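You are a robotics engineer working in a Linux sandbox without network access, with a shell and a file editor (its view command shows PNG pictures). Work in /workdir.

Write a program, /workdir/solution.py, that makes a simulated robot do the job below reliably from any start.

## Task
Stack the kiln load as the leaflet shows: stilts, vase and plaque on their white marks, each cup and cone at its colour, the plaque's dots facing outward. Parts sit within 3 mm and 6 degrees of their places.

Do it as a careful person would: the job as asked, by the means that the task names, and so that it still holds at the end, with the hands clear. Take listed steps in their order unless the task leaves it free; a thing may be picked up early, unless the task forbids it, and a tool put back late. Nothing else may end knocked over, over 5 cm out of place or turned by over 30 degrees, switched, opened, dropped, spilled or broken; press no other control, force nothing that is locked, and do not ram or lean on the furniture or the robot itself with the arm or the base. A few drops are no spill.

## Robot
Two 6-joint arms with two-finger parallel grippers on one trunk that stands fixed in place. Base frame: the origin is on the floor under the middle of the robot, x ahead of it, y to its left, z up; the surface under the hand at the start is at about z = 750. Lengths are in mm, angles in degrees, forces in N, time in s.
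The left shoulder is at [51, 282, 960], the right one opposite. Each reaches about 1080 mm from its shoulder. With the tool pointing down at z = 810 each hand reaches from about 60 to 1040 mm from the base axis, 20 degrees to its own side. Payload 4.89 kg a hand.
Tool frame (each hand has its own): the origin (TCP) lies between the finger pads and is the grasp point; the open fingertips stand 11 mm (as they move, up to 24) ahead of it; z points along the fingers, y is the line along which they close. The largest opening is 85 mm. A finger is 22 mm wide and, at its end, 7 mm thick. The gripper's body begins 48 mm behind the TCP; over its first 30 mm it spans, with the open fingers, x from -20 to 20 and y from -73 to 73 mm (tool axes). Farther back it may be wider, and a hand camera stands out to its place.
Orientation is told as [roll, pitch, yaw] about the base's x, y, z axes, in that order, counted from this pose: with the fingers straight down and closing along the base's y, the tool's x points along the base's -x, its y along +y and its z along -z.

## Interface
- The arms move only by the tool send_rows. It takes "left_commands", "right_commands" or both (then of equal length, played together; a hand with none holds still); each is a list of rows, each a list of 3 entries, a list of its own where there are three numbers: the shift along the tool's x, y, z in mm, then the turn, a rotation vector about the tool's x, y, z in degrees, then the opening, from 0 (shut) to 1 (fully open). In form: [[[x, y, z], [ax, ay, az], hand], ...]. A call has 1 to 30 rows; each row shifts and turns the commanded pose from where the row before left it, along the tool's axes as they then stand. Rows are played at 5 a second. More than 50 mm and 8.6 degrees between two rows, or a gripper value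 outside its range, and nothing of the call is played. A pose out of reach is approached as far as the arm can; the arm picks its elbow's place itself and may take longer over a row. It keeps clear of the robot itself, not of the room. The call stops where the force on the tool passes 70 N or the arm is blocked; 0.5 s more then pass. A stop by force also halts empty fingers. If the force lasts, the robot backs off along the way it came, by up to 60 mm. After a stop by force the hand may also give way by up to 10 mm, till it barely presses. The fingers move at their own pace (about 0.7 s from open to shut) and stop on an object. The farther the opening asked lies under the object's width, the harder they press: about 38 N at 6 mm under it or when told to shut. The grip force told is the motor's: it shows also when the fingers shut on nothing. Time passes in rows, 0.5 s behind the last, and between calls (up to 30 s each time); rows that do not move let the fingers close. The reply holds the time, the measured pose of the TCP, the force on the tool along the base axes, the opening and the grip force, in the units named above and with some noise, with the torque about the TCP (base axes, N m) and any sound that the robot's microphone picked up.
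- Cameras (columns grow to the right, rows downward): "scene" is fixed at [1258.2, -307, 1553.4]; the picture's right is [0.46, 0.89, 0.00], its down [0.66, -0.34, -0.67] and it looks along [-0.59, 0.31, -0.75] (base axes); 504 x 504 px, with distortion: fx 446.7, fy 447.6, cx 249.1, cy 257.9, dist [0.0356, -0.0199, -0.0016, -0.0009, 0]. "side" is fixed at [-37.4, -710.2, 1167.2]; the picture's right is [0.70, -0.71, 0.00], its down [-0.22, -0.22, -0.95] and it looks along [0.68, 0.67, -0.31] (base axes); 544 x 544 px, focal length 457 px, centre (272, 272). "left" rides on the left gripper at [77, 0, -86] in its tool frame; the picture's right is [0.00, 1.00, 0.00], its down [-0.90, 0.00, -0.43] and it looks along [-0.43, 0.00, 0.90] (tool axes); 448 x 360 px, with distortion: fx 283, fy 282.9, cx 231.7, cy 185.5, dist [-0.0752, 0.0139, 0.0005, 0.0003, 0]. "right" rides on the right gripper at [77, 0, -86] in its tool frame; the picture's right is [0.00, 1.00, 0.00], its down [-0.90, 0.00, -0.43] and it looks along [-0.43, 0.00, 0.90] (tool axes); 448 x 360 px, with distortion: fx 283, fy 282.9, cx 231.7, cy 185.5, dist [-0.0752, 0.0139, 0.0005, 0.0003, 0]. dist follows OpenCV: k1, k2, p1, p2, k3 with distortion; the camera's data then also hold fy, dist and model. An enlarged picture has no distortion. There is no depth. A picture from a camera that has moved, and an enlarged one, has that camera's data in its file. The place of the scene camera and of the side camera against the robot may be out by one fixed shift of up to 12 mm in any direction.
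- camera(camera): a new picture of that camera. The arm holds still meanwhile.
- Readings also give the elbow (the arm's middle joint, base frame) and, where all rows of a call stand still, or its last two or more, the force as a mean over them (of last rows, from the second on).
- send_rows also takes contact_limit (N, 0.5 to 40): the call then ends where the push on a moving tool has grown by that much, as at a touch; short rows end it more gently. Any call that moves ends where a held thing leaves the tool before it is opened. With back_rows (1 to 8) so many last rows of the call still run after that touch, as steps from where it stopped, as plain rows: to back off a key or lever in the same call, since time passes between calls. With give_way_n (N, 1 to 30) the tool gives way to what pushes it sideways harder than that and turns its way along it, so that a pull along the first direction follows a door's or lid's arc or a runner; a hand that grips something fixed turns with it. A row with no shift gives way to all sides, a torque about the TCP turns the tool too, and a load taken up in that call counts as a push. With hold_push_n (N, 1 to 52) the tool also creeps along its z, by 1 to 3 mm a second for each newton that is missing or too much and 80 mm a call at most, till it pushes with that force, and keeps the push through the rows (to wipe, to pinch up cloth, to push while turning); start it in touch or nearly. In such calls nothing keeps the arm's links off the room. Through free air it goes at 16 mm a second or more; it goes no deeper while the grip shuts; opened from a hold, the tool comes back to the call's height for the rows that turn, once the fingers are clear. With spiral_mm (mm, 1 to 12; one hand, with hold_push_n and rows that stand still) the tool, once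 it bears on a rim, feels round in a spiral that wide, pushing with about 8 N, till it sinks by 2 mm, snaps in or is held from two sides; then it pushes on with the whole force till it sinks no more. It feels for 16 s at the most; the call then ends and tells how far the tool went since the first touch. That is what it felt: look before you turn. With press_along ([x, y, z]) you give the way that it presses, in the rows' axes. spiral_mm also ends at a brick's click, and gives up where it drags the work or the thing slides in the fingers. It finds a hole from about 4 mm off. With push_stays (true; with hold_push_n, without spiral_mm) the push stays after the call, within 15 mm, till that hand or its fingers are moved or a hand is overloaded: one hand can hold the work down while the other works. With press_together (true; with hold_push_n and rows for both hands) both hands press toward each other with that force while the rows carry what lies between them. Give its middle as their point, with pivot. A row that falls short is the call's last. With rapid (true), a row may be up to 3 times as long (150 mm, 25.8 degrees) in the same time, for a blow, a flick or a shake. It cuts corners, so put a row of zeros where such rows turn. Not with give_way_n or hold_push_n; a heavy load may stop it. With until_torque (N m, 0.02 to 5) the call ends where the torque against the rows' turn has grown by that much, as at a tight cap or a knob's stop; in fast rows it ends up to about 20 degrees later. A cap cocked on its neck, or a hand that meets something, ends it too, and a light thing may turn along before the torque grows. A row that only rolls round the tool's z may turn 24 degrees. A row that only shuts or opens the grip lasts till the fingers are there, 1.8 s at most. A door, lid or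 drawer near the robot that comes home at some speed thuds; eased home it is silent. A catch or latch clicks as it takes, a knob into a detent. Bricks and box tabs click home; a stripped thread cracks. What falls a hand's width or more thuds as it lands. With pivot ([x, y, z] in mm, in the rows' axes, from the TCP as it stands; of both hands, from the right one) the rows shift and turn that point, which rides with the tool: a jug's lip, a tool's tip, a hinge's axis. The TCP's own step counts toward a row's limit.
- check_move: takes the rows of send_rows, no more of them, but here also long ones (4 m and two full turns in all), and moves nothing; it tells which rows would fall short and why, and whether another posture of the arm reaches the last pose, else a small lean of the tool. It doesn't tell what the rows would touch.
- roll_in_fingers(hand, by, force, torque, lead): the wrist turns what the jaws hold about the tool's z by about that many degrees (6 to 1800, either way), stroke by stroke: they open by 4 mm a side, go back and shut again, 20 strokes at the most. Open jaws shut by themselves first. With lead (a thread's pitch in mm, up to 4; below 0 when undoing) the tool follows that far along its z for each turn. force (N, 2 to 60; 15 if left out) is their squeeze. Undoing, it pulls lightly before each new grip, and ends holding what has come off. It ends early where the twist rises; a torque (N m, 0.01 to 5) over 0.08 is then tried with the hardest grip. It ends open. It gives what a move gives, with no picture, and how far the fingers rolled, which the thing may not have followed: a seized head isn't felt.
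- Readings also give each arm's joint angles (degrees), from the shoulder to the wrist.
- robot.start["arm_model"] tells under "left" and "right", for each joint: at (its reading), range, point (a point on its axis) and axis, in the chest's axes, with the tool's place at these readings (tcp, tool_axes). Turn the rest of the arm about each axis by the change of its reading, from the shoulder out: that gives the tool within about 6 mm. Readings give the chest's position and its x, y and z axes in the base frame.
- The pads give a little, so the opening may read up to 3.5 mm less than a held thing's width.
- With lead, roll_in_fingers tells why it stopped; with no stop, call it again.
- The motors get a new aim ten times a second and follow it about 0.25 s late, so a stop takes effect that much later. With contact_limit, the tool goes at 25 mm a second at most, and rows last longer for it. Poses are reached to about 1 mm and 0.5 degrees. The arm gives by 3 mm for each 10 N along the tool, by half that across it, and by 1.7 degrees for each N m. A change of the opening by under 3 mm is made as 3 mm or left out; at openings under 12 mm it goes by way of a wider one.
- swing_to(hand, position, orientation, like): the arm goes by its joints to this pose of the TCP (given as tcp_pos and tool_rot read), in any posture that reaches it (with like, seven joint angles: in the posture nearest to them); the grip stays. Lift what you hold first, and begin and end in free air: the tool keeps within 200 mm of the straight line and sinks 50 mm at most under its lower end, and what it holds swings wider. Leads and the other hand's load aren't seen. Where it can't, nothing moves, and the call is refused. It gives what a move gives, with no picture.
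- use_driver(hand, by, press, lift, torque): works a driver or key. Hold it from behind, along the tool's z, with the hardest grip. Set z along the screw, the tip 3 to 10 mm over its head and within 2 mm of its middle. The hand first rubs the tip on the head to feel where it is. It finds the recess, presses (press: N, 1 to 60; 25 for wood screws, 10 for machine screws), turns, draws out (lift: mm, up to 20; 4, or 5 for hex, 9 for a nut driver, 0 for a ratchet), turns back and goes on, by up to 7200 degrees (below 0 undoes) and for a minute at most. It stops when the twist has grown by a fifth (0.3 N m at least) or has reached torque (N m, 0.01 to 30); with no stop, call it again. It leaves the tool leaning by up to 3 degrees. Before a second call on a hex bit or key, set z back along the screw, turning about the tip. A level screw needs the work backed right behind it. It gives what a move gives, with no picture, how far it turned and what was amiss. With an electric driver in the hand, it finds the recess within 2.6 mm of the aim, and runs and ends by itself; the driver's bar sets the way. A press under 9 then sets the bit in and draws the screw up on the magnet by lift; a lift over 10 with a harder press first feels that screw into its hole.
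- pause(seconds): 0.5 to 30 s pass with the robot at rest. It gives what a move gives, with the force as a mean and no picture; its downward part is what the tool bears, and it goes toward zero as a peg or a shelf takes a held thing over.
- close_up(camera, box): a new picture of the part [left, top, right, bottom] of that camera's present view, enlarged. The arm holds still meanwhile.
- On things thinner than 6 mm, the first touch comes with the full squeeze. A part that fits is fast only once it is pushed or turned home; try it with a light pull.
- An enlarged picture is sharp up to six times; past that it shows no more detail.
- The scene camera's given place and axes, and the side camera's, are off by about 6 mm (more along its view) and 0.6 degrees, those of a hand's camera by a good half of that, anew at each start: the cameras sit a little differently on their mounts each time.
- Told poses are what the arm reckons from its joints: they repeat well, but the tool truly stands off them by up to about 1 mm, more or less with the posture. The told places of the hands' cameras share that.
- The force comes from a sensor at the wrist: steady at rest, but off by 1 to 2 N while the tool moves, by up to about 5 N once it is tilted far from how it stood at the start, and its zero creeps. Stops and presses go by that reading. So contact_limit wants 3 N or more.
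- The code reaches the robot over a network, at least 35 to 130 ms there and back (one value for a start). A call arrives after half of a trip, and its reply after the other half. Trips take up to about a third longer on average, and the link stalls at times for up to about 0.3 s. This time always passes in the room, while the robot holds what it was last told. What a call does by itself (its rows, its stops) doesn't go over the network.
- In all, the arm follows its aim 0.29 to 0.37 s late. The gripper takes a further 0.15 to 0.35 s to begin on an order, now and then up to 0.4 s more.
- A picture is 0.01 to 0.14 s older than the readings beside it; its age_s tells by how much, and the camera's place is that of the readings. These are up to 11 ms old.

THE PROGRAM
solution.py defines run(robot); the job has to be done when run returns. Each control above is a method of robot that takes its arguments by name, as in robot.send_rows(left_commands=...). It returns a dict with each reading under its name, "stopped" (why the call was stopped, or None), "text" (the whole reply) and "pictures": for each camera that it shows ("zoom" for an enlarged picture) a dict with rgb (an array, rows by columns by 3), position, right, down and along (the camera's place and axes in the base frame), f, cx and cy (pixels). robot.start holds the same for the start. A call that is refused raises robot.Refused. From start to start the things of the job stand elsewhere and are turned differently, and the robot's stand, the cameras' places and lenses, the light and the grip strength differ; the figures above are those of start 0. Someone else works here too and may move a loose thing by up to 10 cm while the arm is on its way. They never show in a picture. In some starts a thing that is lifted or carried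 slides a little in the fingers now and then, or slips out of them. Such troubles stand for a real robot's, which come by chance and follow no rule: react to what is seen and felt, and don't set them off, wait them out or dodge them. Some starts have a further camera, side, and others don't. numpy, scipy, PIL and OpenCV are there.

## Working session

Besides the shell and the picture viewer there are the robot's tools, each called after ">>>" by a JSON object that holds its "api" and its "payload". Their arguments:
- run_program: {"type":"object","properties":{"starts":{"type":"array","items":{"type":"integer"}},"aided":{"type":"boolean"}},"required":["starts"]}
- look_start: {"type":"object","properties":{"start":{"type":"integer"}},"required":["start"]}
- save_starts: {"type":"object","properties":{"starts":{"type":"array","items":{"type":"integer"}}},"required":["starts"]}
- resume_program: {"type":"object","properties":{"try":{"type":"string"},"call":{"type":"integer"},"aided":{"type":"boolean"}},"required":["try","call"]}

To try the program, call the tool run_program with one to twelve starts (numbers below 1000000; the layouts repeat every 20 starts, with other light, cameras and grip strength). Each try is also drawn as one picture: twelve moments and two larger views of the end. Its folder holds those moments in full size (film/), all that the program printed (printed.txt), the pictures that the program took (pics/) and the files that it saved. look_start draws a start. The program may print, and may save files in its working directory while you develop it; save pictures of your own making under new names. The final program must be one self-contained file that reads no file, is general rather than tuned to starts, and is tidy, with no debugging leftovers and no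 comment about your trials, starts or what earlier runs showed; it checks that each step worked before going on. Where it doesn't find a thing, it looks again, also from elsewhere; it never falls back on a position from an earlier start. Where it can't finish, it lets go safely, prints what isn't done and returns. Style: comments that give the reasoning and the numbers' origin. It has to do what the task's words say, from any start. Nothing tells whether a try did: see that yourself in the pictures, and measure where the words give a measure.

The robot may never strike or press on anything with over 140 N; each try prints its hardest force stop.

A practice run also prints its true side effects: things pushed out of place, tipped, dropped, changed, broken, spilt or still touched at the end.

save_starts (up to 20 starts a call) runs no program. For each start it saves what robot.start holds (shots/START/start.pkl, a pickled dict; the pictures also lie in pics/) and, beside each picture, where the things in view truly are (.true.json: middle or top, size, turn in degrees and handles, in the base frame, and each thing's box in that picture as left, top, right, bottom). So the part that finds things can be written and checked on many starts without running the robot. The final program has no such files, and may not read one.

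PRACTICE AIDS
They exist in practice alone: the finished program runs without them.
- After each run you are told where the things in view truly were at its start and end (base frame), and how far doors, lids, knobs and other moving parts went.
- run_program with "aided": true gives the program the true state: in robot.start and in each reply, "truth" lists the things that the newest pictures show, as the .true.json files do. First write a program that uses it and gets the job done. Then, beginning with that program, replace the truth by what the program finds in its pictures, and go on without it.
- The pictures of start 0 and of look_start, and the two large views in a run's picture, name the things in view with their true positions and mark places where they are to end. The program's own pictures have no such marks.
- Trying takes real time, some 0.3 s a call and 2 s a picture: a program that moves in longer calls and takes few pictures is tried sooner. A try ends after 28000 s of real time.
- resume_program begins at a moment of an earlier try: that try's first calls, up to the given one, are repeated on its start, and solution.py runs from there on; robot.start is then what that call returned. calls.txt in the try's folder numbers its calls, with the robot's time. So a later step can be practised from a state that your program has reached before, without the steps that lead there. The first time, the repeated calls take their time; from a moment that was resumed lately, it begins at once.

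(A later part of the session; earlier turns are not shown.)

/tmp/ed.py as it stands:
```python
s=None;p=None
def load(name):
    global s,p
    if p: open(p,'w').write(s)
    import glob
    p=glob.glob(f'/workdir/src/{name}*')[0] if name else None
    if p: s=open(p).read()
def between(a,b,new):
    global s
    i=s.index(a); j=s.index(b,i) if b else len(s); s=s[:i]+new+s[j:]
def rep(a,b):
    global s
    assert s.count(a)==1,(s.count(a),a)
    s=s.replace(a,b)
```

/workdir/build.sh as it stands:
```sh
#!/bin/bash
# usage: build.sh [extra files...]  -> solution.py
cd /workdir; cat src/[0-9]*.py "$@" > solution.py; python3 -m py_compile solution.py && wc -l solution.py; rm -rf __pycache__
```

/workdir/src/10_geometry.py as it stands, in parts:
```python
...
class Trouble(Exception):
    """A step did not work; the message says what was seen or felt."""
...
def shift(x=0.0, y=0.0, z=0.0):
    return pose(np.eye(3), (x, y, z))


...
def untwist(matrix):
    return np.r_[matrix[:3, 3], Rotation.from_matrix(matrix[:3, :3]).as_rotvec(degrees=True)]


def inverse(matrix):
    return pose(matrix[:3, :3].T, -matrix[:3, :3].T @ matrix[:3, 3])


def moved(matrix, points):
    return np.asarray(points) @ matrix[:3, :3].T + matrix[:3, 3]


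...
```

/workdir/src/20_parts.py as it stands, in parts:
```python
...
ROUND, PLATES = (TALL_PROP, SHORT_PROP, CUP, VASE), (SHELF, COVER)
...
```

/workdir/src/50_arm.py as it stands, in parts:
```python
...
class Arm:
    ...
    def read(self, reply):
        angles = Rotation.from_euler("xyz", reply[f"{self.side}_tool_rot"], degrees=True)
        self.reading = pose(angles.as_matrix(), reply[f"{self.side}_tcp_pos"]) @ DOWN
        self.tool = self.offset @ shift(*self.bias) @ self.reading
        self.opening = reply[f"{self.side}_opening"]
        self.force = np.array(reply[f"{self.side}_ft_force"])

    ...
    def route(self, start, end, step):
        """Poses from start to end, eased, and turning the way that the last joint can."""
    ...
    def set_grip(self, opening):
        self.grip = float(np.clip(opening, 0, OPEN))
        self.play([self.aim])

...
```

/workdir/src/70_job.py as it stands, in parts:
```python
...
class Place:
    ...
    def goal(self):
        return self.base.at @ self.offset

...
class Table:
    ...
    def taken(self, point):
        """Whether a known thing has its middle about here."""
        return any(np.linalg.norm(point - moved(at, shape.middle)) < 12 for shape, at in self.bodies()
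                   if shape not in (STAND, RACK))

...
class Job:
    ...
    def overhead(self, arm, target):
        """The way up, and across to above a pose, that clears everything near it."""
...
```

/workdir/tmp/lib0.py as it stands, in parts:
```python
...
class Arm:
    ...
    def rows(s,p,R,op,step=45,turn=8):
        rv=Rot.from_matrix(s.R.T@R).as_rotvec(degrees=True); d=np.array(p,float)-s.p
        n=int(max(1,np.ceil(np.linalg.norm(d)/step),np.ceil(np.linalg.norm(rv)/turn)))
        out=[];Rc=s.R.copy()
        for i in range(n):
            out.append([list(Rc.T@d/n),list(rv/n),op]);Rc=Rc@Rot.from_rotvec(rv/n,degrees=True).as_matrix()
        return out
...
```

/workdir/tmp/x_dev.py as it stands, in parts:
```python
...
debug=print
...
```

```bash
cd /workdir; python3 - <<'E'
exec(open('/tmp/ed.py').read())
load('70')
between("        # Chance matches stay under","        part.at = table.settled",'''        # Chance matches stay under 0.45 in both. Against a ground of the part's own colour
        # the likeness is low, and the edges have to be the clearer for it.
        sure = quality > 0.4 and likeness > 0.1 and quality + likeness / 2 > 0.75
        if not sure or table.taken(moved(at, shape.middle)):
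            return False
''')
load(None)
E
cat > tmp/x_drop.py <<'E'
# dev only: drops some parts on purpose, to exercise the recovery
SALT=1; NDROP=3; KINDS=['stilt','cup','tall','shelf','vase','plaque','cone','short','cover']
_lower=Job.lower
def lower(self,goal,place=None):
    arm,part,grasp,held=self.hold
    if not hasattr(self,'drops'):
        self.rng=np.random.default_rng([SALT,*np.abs(np.round(arm.robot.start['left_tcp_pos'])).astype(int)])
        self.drops=list(self.rng.choice(KINDS,NDROP,replace=False)); self.skip={k:self.rng.integers(3 if k in('tall','short','cone') else 2 if k in('cup','stilt') else 1) for k in self.drops}
        debug('NOTE drop list',*self.drops)
    kind=next((k for k in self.drops if k in part.name),None)
    if kind and place and self.skip[kind]: self.skip[kind]-=1
    elif kind and place:
        self.drops.remove(kind); poses=[arm.aim]
        for t in self.overhead(arm,shift(z=place.depth+18)@goal@inverse(held)): poses+=arm.route(poses[-1],t,48)
        poses=poses[1:27]; k=int(self.rng.integers(2,len(poses))); poses=poses[:k+3]; rows=[]
        poses+=[poses[-1]]*(k+4-len(poses))
        for i,t in enumerate(poses):
            st=untwist(inverse(arm.aim)@t).tolist(); rows.append([st[:3],st[3:],0 if i<k else (grasp.width+(19 if part.shape in PLATES else 8))/85]); arm.aim=t
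        debug(f'NOTE DROP {part.name} at row {k} of {len(poses)}',poses[min(k+1,len(poses)-1)][:3,3])
        arm.read(arm.robot.send_rows(**{f'{arm.side}_commands':rows})); arm.aim=arm.tool
        arm.set_grip(0)
        raise Trouble('dropped on purpose')
    _lower(self,goal,place)
Job.lower=lower
E
./build.sh tmp/x_drop.py tmp/x_dev.py
```

```text
1894 solution.py
```

>>> {"api": "run_program", "payload": {"starts": [15,16,19,0,2,7,13], "aided": true}}

```text
start 15: the program ran to its end; ended at 1451 s after 776 calls; force stops 1, the hardest at 70 N; side effects: none; picture: runs/024_start15/film.png
truly, at the start (base frame, mm): tall kiln prop middle [813.0, -65.0, 801.0], turned -104.0 degrees; tall kiln prop middle [433.0, 195.0, 801.0], turned -38.0 degrees; tall kiln prop middle [572.0, 108.0, 801.0], turned -37.0 degrees; short kiln prop middle [650.0, -144.0, 793.0], turned 111.0 degrees; short kiln prop middle [597.0, -121.0, 793.0], turned -177.0 degrees; short kiln prop middle [543.0, 171.0, 793.0], turned -119.0 degrees; kiln stilt middle [684.0, 163.0, 759.0], turned 152.0 degrees; unfired pink cup middle [419.0, 392.0, 773.0], turned -40.0 degrees; kiln stilt middle [668.0, 263.0, 759.0], turned 64.0 degrees; unfired blue cup middle [582.0, 281.0, 773.0], turned -129.0 degrees; kiln shelf middle [807.0, 242.0, 776.0], turned -87.0 degrees; kiln cover middle [810.0, -226.0, 776.0], turned -87.0 degrees; unfired green vase middle [487.0, -293.0, 776.0], turned 132.0 degrees; cone plaque middle [542.0, -179.0, 758.0], turned -178.0 degrees; yellow witness cone middle [787.0, -421.0, 777.0], turned -10.0 degrees; pink witness cone middle [632.0, -295.0, 777.0], turned 58.0 degrees
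truly, at the end (base frame, mm): tall kiln prop middle [752.0, 0.0, 820.0], turned -116.0 degrees; tall kiln prop middle [651.0, -80.0, 820.0], turned -10.0 degrees; tall kiln prop middle [651.0, 80.0, 820.0], turned -40.0 degrees; short kiln prop middle [753.0, 1.0, 907.0], turned -8.0 degrees; short kiln prop middle [650.0, -79.0, 907.0], turned -147.0 degrees; short kiln prop middle [650.0, 81.0, 907.0], turned -149.0 degrees; kiln stilt middle [700.0, 43.0, 779.0], turned 151.0 degrees; unfired pink cup middle [700.0, 43.0, 811.0], turned -67.0 degrees; kiln stilt middle [700.0, -43.0, 779.0], turned 30.0 degrees; unfired blue cup middle [701.0, -43.0, 811.0], turned -159.0 degrees; kiln shelf middle [701.0, 1.0, 859.0], turned -90.0 degrees; kiln cover middle [701.0, 0.0, 938.0], turned -90.0 degrees; unfired green vase middle [733.0, 69.0, 890.0], turned 54.0 degrees; cone plaque middle [656.0, 1.0, 872.0], turned -90.0 degrees; yellow witness cone middle [653.0, 29.0, 897.0], turned 149.0 degrees; pink witness cone middle [652.0, -1.0, 897.0], turned 150.0 degrees
placed 17

start 16: the program ran to its end; ended at 1272 s after 585 calls; force stops 0; side effects: none; picture: runs/024_start16/film.png
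truly, at the start (base frame, mm): tall kiln prop middle [667.0, 359.0, 801.0], turned 86.0 degrees; tall kiln prop middle [608.0, 160.0, 801.0], turned 13.0 degrees; tall kiln prop middle [828.0, 312.0, 801.0], turned -119.0 degrees; short kiln prop middle [550.0, -72.0, 793.0], turned 83.0 degrees; short kiln prop middle [941.0, -48.0, 793.0], turned -125.0 degrees; short kiln prop middle [627.0, -25.0, 793.0], turned -115.0 degrees; kiln stilt middle [824.0, 140.0, 759.0], turned 90.0 degrees; unfired pink cup middle [604.0, 430.0, 773.0], turned -136.0 degrees; kiln stilt middle [732.0, 165.0, 759.0], turned 120.0 degrees; unfired blue cup middle [724.0, 345.0, 773.0], turned 179.0 degrees; kiln shelf middle [936.0, 258.0, 776.0], turned -91.0 degrees; kiln cover middle [905.0, -235.0, 776.0], turned -90.0 degrees; unfired green vase middle [637.0, -413.0, 776.0], turned 93.0 degrees; cone plaque middle [683.0, -173.0, 758.0], turned -56.0 degrees; yellow witness cone middle [803.0, -336.0, 777.0], turned -111.0 degrees; pink witness cone middle [787.0, -194.0, 781.0], turned -94.0 degrees
truly, at the end (base frame, mm): tall kiln prop middle [667.0, 359.0, 801.0], turned 86.0 degrees; tall kiln prop middle [608.0, 160.0, 801.0], turned 13.0 degrees; tall kiln prop middle [828.0, 312.0, 801.0], turned -119.0 degrees; short kiln prop middle [550.0, -72.0, 793.0], turned 83.0 degrees; short kiln prop middle [941.0, -48.0, 793.0], turned -125.0 degrees; short kiln prop middle [627.0, -25.0, 793.0], turned -115.0 degrees; kiln stilt middle [800.0, 43.0, 779.0], turned 30.0 degrees; unfired pink cup middle [604.0, 430.0, 773.0], turned -136.0 degrees; kiln stilt middle [799.0, -43.0, 779.0], turned 149.0 degrees; unfired blue cup middle [724.0, 345.0, 773.0], turned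 179.0 degrees; kiln shelf middle [936.0, 258.0, 776.0], turned -91.0 degrees; kiln cover middle [905.0, -235.0, 776.0], turned -90.0 degrees; unfired green vase middle [637.0, -413.0, 776.0], turned 93.0 degrees; cone plaque middle [683.0, -173.0, 758.0], turned -56.0 degrees; yellow witness cone middle [803.0, -336.0, 777.0], turned -111.0 degrees; pink witness cone middle [787.0, -194.0, 781.0], turned -94.0 degrees
placed 1

start 19: the program ran to its end; ended at 2385 s after 1252 calls; force stops 0; side effects: none; picture: runs/024_start19/film.png
truly, at the start (base frame, mm): tall kiln prop middle [965.0, 74.0, 801.0], turned 104.0 degrees; tall kiln prop middle [685.0, 19.0, 801.0], turned -57.0 degrees; tall kiln prop middle [666.0, 130.0, 801.0], turned -140.0 degrees; short kiln prop middle [534.0, -56.0, 793.0], turned -53.0 degrees; short kiln prop middle [971.0, -59.0, 793.0], turned -33.0 degrees; short kiln prop middle [659.0, -64.0, 793.0], turned 95.0 degrees; kiln stilt middle [739.0, 178.0, 759.0], turned -16.0 degrees; unfired pink cup middle [620.0, 304.0, 773.0], turned 10.0 degrees; kiln stilt middle [697.0, 256.0, 759.0], turned 85.0 degrees; unfired blue cup middle [712.0, 398.0, 773.0], turned -173.0 degrees; kiln shelf middle [899.0, 232.0, 776.0], turned -87.0 degrees; kiln cover middle [917.0, -262.0, 776.0], turned -81.0 degrees; unfired green vase middle [624.0, -399.0, 776.0], turned -139.0 degrees; cone plaque middle [767.0, -175.0, 758.0], turned -71.0 degrees; yellow witness cone middle [720.0, -409.0, 777.0], turned 33.0 degrees; pink witness cone middle [663.0, -233.0, 777.0], turned -118.0 degrees
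truly, at the end (base frame, mm): tall kiln prop middle [851.0, 0.0, 820.0], turned -123.0 degrees; tall kiln prop middle [750.0, -81.0, 820.0], turned -9.0 degrees; tall kiln prop middle [751.0, 80.0, 820.0], turned -7.0 degrees; short kiln prop middle [534.0, -56.0, 793.0], turned -53.0 degrees; short kiln prop middle [971.0, -59.0, 793.0], turned -33.0 degrees; short kiln prop middle [459.0, 20.0, 793.0], turned 94.0 degrees; kiln stilt middle [800.0, 43.0, 779.0], turned 30.0 degrees; unfired pink cup middle [800.0, 43.0, 811.0], turned -76.0 degrees; kiln stilt middle [800.0, -43.0, 779.0], turned 30.0 degrees; unfired blue cup middle [800.0, -43.0, 811.0], turned 106.0 degrees; kiln shelf middle [800.0, 0.0, 859.0], turned -90.0 degrees; kiln cover middle [917.0, -262.0, 776.0], turned -81.0 degrees; unfired green vase middle [831.0, 67.0, 890.0], turned -94.0 degrees; cone plaque middle [755.0, -1.0, 872.0], turned -89.0 degrees; yellow witness cone middle [751.0, 31.0, 897.0], turned 30.0 degrees; pink witness cone middle [752.0, -3.0, 897.0], turned 151.0 degrees
placed 11

start 0: the program ran to its end; ended at 1383 s after 707 calls; force stops 0; side effects: none; picture: runs/024_start0/film.png
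truly, at the start (base frame, mm): tall kiln prop middle [533.0, 204.0, 801.0], turned -91.0 degrees; tall kiln prop middle [499.0, -78.0, 801.0], turned -7.0 degrees; tall kiln prop middle [574.0, 331.0, 801.0], turned 33.0 degrees; short kiln prop middle [841.0, 11.0, 793.0], turned 65.0 degrees; short kiln prop middle [518.0, -183.0, 793.0], turned -19.0 degrees; short kiln prop middle [480.0, -22.0, 793.0], turned 107.0 degrees; kiln stilt middle [543.0, 67.0, 759.0], turned 21.0 degrees; unfired pink cup middle [592.0, 403.0, 773.0], turned 108.0 degrees; kiln stilt middle [645.0, 233.0, 759.0], turned 106.0 degrees; unfired blue cup middle [759.0, 401.0, 773.0], turned -38.0 degrees; kiln shelf middle [810.0, 231.0, 776.0], turned -96.0 degrees; kiln cover middle [828.0, -263.0, 776.0], turned -87.0 degrees; unfired green vase middle [486.0, -255.0, 776.0], turned -177.0 degrees; cone plaque middle [652.0, -164.0, 758.0], turned -121.0 degrees; yellow witness cone middle [542.0, -332.0, 777.0], turned -129.0 degrees; pink witness cone middle [685.0, -273.0, 781.0], turned -88.0 degrees
truly, at the end (base frame, mm): tall kiln prop middle [651.0, 80.0, 820.0], turned -106.0 degrees; tall kiln prop middle [752.0, -1.0, 820.0], turned 23.0 degrees; tall kiln prop middle [651.0, -80.0, 820.0], turned 48.0 degrees; short kiln prop middle [752.0, 0.0, 907.0], turned 50.0 degrees; short kiln prop middle [651.0, -80.0, 907.0], turned 11.0 degrees; short kiln prop middle [650.0, 80.0, 907.0], turned -64.0 degrees; kiln stilt middle [700.0, 42.0, 779.0], turned 30.0 degrees; unfired pink cup middle [701.0, 43.0, 811.0], turned 62.0 degrees; kiln stilt middle [700.0, -44.0, 779.0], turned 150.0 degrees; unfired blue cup middle [701.0, -43.0, 811.0], turned -68.0 degrees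; kiln shelf middle [701.0, 0.0, 859.0], turned -90.0 degrees; kiln cover middle [701.0, 0.0, 938.0], turned -90.0 degrees; unfired green vase middle [732.0, 68.0, 890.0], turned -87.0 degrees; cone plaque middle [654.0, -1.0, 872.0], turned -89.0 degrees; yellow witness cone middle [653.0, 29.0, 897.0], turned -90.0 degrees; pink witness cone middle [651.0, 1.0, 897.0], turned 31.0 degrees
placed 17

start 2: the program ran to its end; ended at 1058 s after 536 calls; force stops 0; side effects: none; picture: runs/024_start2/film.png
truly, at the start (base frame, mm): tall kiln prop middle [569.0, 116.0, 801.0], turned 17.0 degrees; tall kiln prop middle [515.0, -98.0, 801.0], turned -136.0 degrees; tall kiln prop middle [569.0, 171.0, 801.0], turned -147.0 degrees; short kiln prop middle [593.0, -370.0, 793.0], turned 161.0 degrees; short kiln prop middle [536.0, -252.0, 793.0], turned 126.0 degrees; short kiln prop middle [863.0, -406.0, 793.0], turned 68.0 degrees; kiln stilt middle [661.0, 198.0, 759.0], turned -53.0 degrees; unfired pink cup middle [465.0, 290.0, 773.0], turned 157.0 degrees; kiln stilt middle [631.0, 327.0, 759.0], turned -76.0 degrees; unfired blue cup middle [639.0, 411.0, 773.0], turned -180.0 degrees; kiln shelf middle [829.0, 275.0, 776.0], turned -95.0 degrees; kiln cover middle [816.0, -236.0, 776.0], turned -89.0 degrees; unfired green vase middle [497.0, -334.0, 776.0], turned -64.0 degrees; cone plaque middle [650.0, -173.0, 758.0], turned -90.0 degrees; yellow witness cone middle [736.0, -413.0, 777.0], turned -133.0 degrees; pink witness cone middle [584.0, -315.0, 777.0], turned -118.0 degrees
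truly, at the end (base frame, mm): tall kiln prop middle [752.0, 0.0, 820.0], turned 77.0 degrees; tall kiln prop middle [651.0, -80.0, 820.0], turned -135.0 degrees; tall kiln prop middle [651.0, 80.0, 820.0], turned -158.0 degrees; short kiln prop middle [650.0, 80.0, 907.0], turned -154.0 degrees; short kiln prop middle [752.0, 0.0, 907.0], turned 141.0 degrees; short kiln prop middle [651.0, -79.0, 907.0], turned 114.0 degrees; kiln stilt middle [700.0, 43.0, 779.0], turned -90.0 degrees; unfired pink cup middle [701.0, 44.0, 811.0], turned 141.0 degrees; kiln stilt middle [699.0, -43.0, 779.0], turned 150.0 degrees; unfired blue cup middle [700.0, -42.0, 811.0], turned 150.0 degrees; kiln shelf middle [700.0, 0.0, 859.0], turned -90.0 degrees; kiln cover middle [700.0, 0.0, 938.0], turned -90.0 degrees; unfired green vase middle [733.0, 68.0, 890.0], turned -33.0 degrees; cone plaque middle [653.0, 0.0, 872.0], turned -91.0 degrees; yellow witness cone middle [653.0, 30.0, 897.0], turned -91.0 degrees; pink witness cone middle [650.0, 2.0, 897.0], turned 29.0 degrees
placed 17

start 7: the program ran to its end; ended at 1084 s after 569 calls; force stops 0; side effects: none; picture: runs/024_start7/film.png
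truly, at the start (base frame, mm): tall kiln prop middle [855.0, 33.0, 801.0], turned -148.0 degrees; tall kiln prop middle [515.0, 91.0, 801.0], turned 53.0 degrees; tall kiln prop middle [513.0, 183.0, 801.0], turned -166.0 degrees; short kiln prop middle [530.0, -183.0, 793.0], turned -148.0 degrees; short kiln prop middle [569.0, 27.0, 793.0], turned 45.0 degrees; short kiln prop middle [503.0, -116.0, 793.0], turned 53.0 degrees; kiln stilt middle [686.0, 174.0, 759.0], turned 54.0 degrees; unfired pink cup middle [446.0, 419.0, 773.0], turned -34.0 degrees; kiln stilt middle [680.0, 256.0, 759.0], turned 157.0 degrees; unfired blue cup middle [601.0, 270.0, 773.0], turned 10.0 degrees; kiln shelf middle [805.0, 232.0, 776.0], turned -90.0 degrees; kiln cover middle [824.0, -234.0, 776.0], turned -90.0 degrees; unfired green vase middle [591.0, -289.0, 776.0], turned -154.0 degrees; cone plaque middle [688.0, -176.0, 758.0], turned -91.0 degrees; yellow witness cone middle [660.0, -447.0, 777.0], turned -8.0 degrees; pink witness cone middle [640.0, -208.0, 777.0], turned 32.0 degrees
truly, at the end (base frame, mm): tall kiln prop middle [752.0, 0.0, 820.0], turned -133.0 degrees; tall kiln prop middle [650.0, 81.0, 820.0], turned 52.0 degrees; tall kiln prop middle [650.0, -79.0, 820.0], turned -135.0 degrees; short kiln prop middle [650.0, -79.0, 907.0], turned -118.0 degrees; short kiln prop middle [752.0, 1.0, 907.0], turned 82.0 degrees; short kiln prop middle [650.0, 80.0, 907.0], turned 38.0 degrees; kiln stilt middle [700.0, 43.0, 779.0], turned 30.0 degrees; unfired pink cup middle [700.0, 43.0, 811.0], turned -65.0 degrees; kiln stilt middle [700.0, -43.0, 779.0], turned 150.0 degrees; unfired blue cup middle [700.0, -42.0, 811.0], turned -20.0 degrees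; kiln shelf middle [700.0, 1.0, 859.0], turned -90.0 degrees; kiln cover middle [700.0, 1.0, 938.0], turned -90.0 degrees; unfired green vase middle [732.0, 68.0, 890.0], turned -79.0 degrees; cone plaque middle [654.0, 0.0, 872.0], turned -89.0 degrees; yellow witness cone middle [651.0, 32.0, 897.0], turned 30.0 degrees; pink witness cone middle [654.0, 1.0, 897.0], turned -89.0 degrees
placed 17

start 13: the program ran to its end; ended at 869 s after 482 calls; force stops 0; side effects: none; picture: runs/024_start13/film.png
truly, at the start (base frame, mm): tall kiln prop middle [434.0, -57.0, 801.0], turned 151.0 degrees; tall kiln prop middle [484.0, 64.0, 801.0], turned 104.0 degrees; tall kiln prop middle [530.0, -88.0, 801.0], turned -171.0 degrees; short kiln prop middle [640.0, -440.0, 793.0], turned 10.0 degrees; short kiln prop middle [511.0, 8.0, 793.0], turned 65.0 degrees; short kiln prop middle [578.0, -290.0, 793.0], turned 171.0 degrees; kiln stilt middle [628.0, 158.0, 759.0], turned -10.0 degrees; unfired pink cup middle [538.0, 180.0, 773.0], turned 11.0 degrees; kiln stilt middle [610.0, 244.0, 759.0], turned 10.0 degrees; unfired blue cup middle [678.0, 392.0, 773.0], turned 103.0 degrees; kiln shelf middle [769.0, 235.0, 776.0], turned -83.0 degrees; kiln cover middle [779.0, -237.0, 776.0], turned -94.0 degrees; unfired green vase middle [416.0, -245.0, 776.0], turned 54.0 degrees; cone plaque middle [549.0, -223.0, 758.0], turned -25.0 degrees; yellow witness cone middle [820.0, -399.0, 777.0], turned -29.0 degrees; pink witness cone middle [659.0, -255.0, 777.0], turned 70.0 degrees
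truly, at the end (base frame, mm): tall kiln prop middle [434.0, -57.0, 801.0], turned 151.0 degrees; tall kiln prop middle [484.0, 64.0, 801.0], turned 104.0 degrees; tall kiln prop middle [744.0, 25.0, 775.0], turned -24.0 degrees; short kiln prop middle [640.0, -440.0, 793.0], turned 10.0 degrees; short kiln prop middle [511.0, 8.0, 793.0], turned 65.0 degrees; short kiln prop middle [578.0, -290.0, 793.0], turned 171.0 degrees; kiln stilt middle [650.0, 43.0, 779.0], turned 30.0 degrees; unfired pink cup middle [650.0, 43.0, 811.0], turned 11.0 degrees; kiln stilt middle [650.0, -42.0, 779.0], turned -90.0 degrees; unfired blue cup middle [650.0, -43.0, 811.0], turned 60.0 degrees; kiln shelf middle [769.0, 235.0, 776.0], turned -83.0 degrees; kiln cover middle [779.0, -237.0, 776.0], turned -94.0 degrees; unfired green vase middle [416.0, -245.0, 776.0], turned 54.0 degrees; cone plaque middle [549.0, -223.0, 758.0], turned -25.0 degrees; yellow witness cone middle [820.0, -399.0, 777.0], turned -29.0 degrees; pink witness cone middle [659.0, -255.0, 777.0], turned 70.0 degrees
placed 4
```

```bash
cd /workdir && ls runs | tail -5 && ls runs/024* && cat build.sh && wc -l src/*.py
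```

```text
024_start15
024_start16
024_start19
024_start2
024_start7
runs/024_start0:
calls.txt
end.pkl
film
film.png
log.pkl
log.txt
pics
printed.txt
solution.py

runs/024_start13:
calls.txt
end.pkl
film
film.png
log.pkl
log.txt
pics
printed.txt
solution.py

runs/024_start15:
calls.txt
end.pkl
film
film.png
log.pkl
log.txt
pics
printed.txt
solution.py

runs/024_start16:
calls.txt
end.pkl
film
film.png
log.pkl
log.txt
pics
printed.txt
solution.py

runs/024_start19:
calls.txt
end.pkl
film
film.png
log.pkl
log.txt
pics
printed.txt
solution.py

runs/024_start2:
calls.txt
end.pkl
film
film.png
log.pkl
log.txt
pics
printed.txt
solution.py

runs/024_start7:
calls.txt
end.pkl
film
film.png
log.pkl
log.txt
pics
printed.txt
solution.py
#!/bin/bash
# usage: build.sh [extra files...]  -> solution.py
cd /workdir; cat src/[0-9]*.py "$@" > solution.py; python3 -m py_compile solution.py && wc -l solution.py; rm -rf __pycache__
  134 src/10_geometry.py
  106 src/20_parts.py
  231 src/30_views.py
  240 src/40_search.py
  175 src/50_arm.py
  132 src/60_plan.py
  799 src/70_job.py
 1817 total
```

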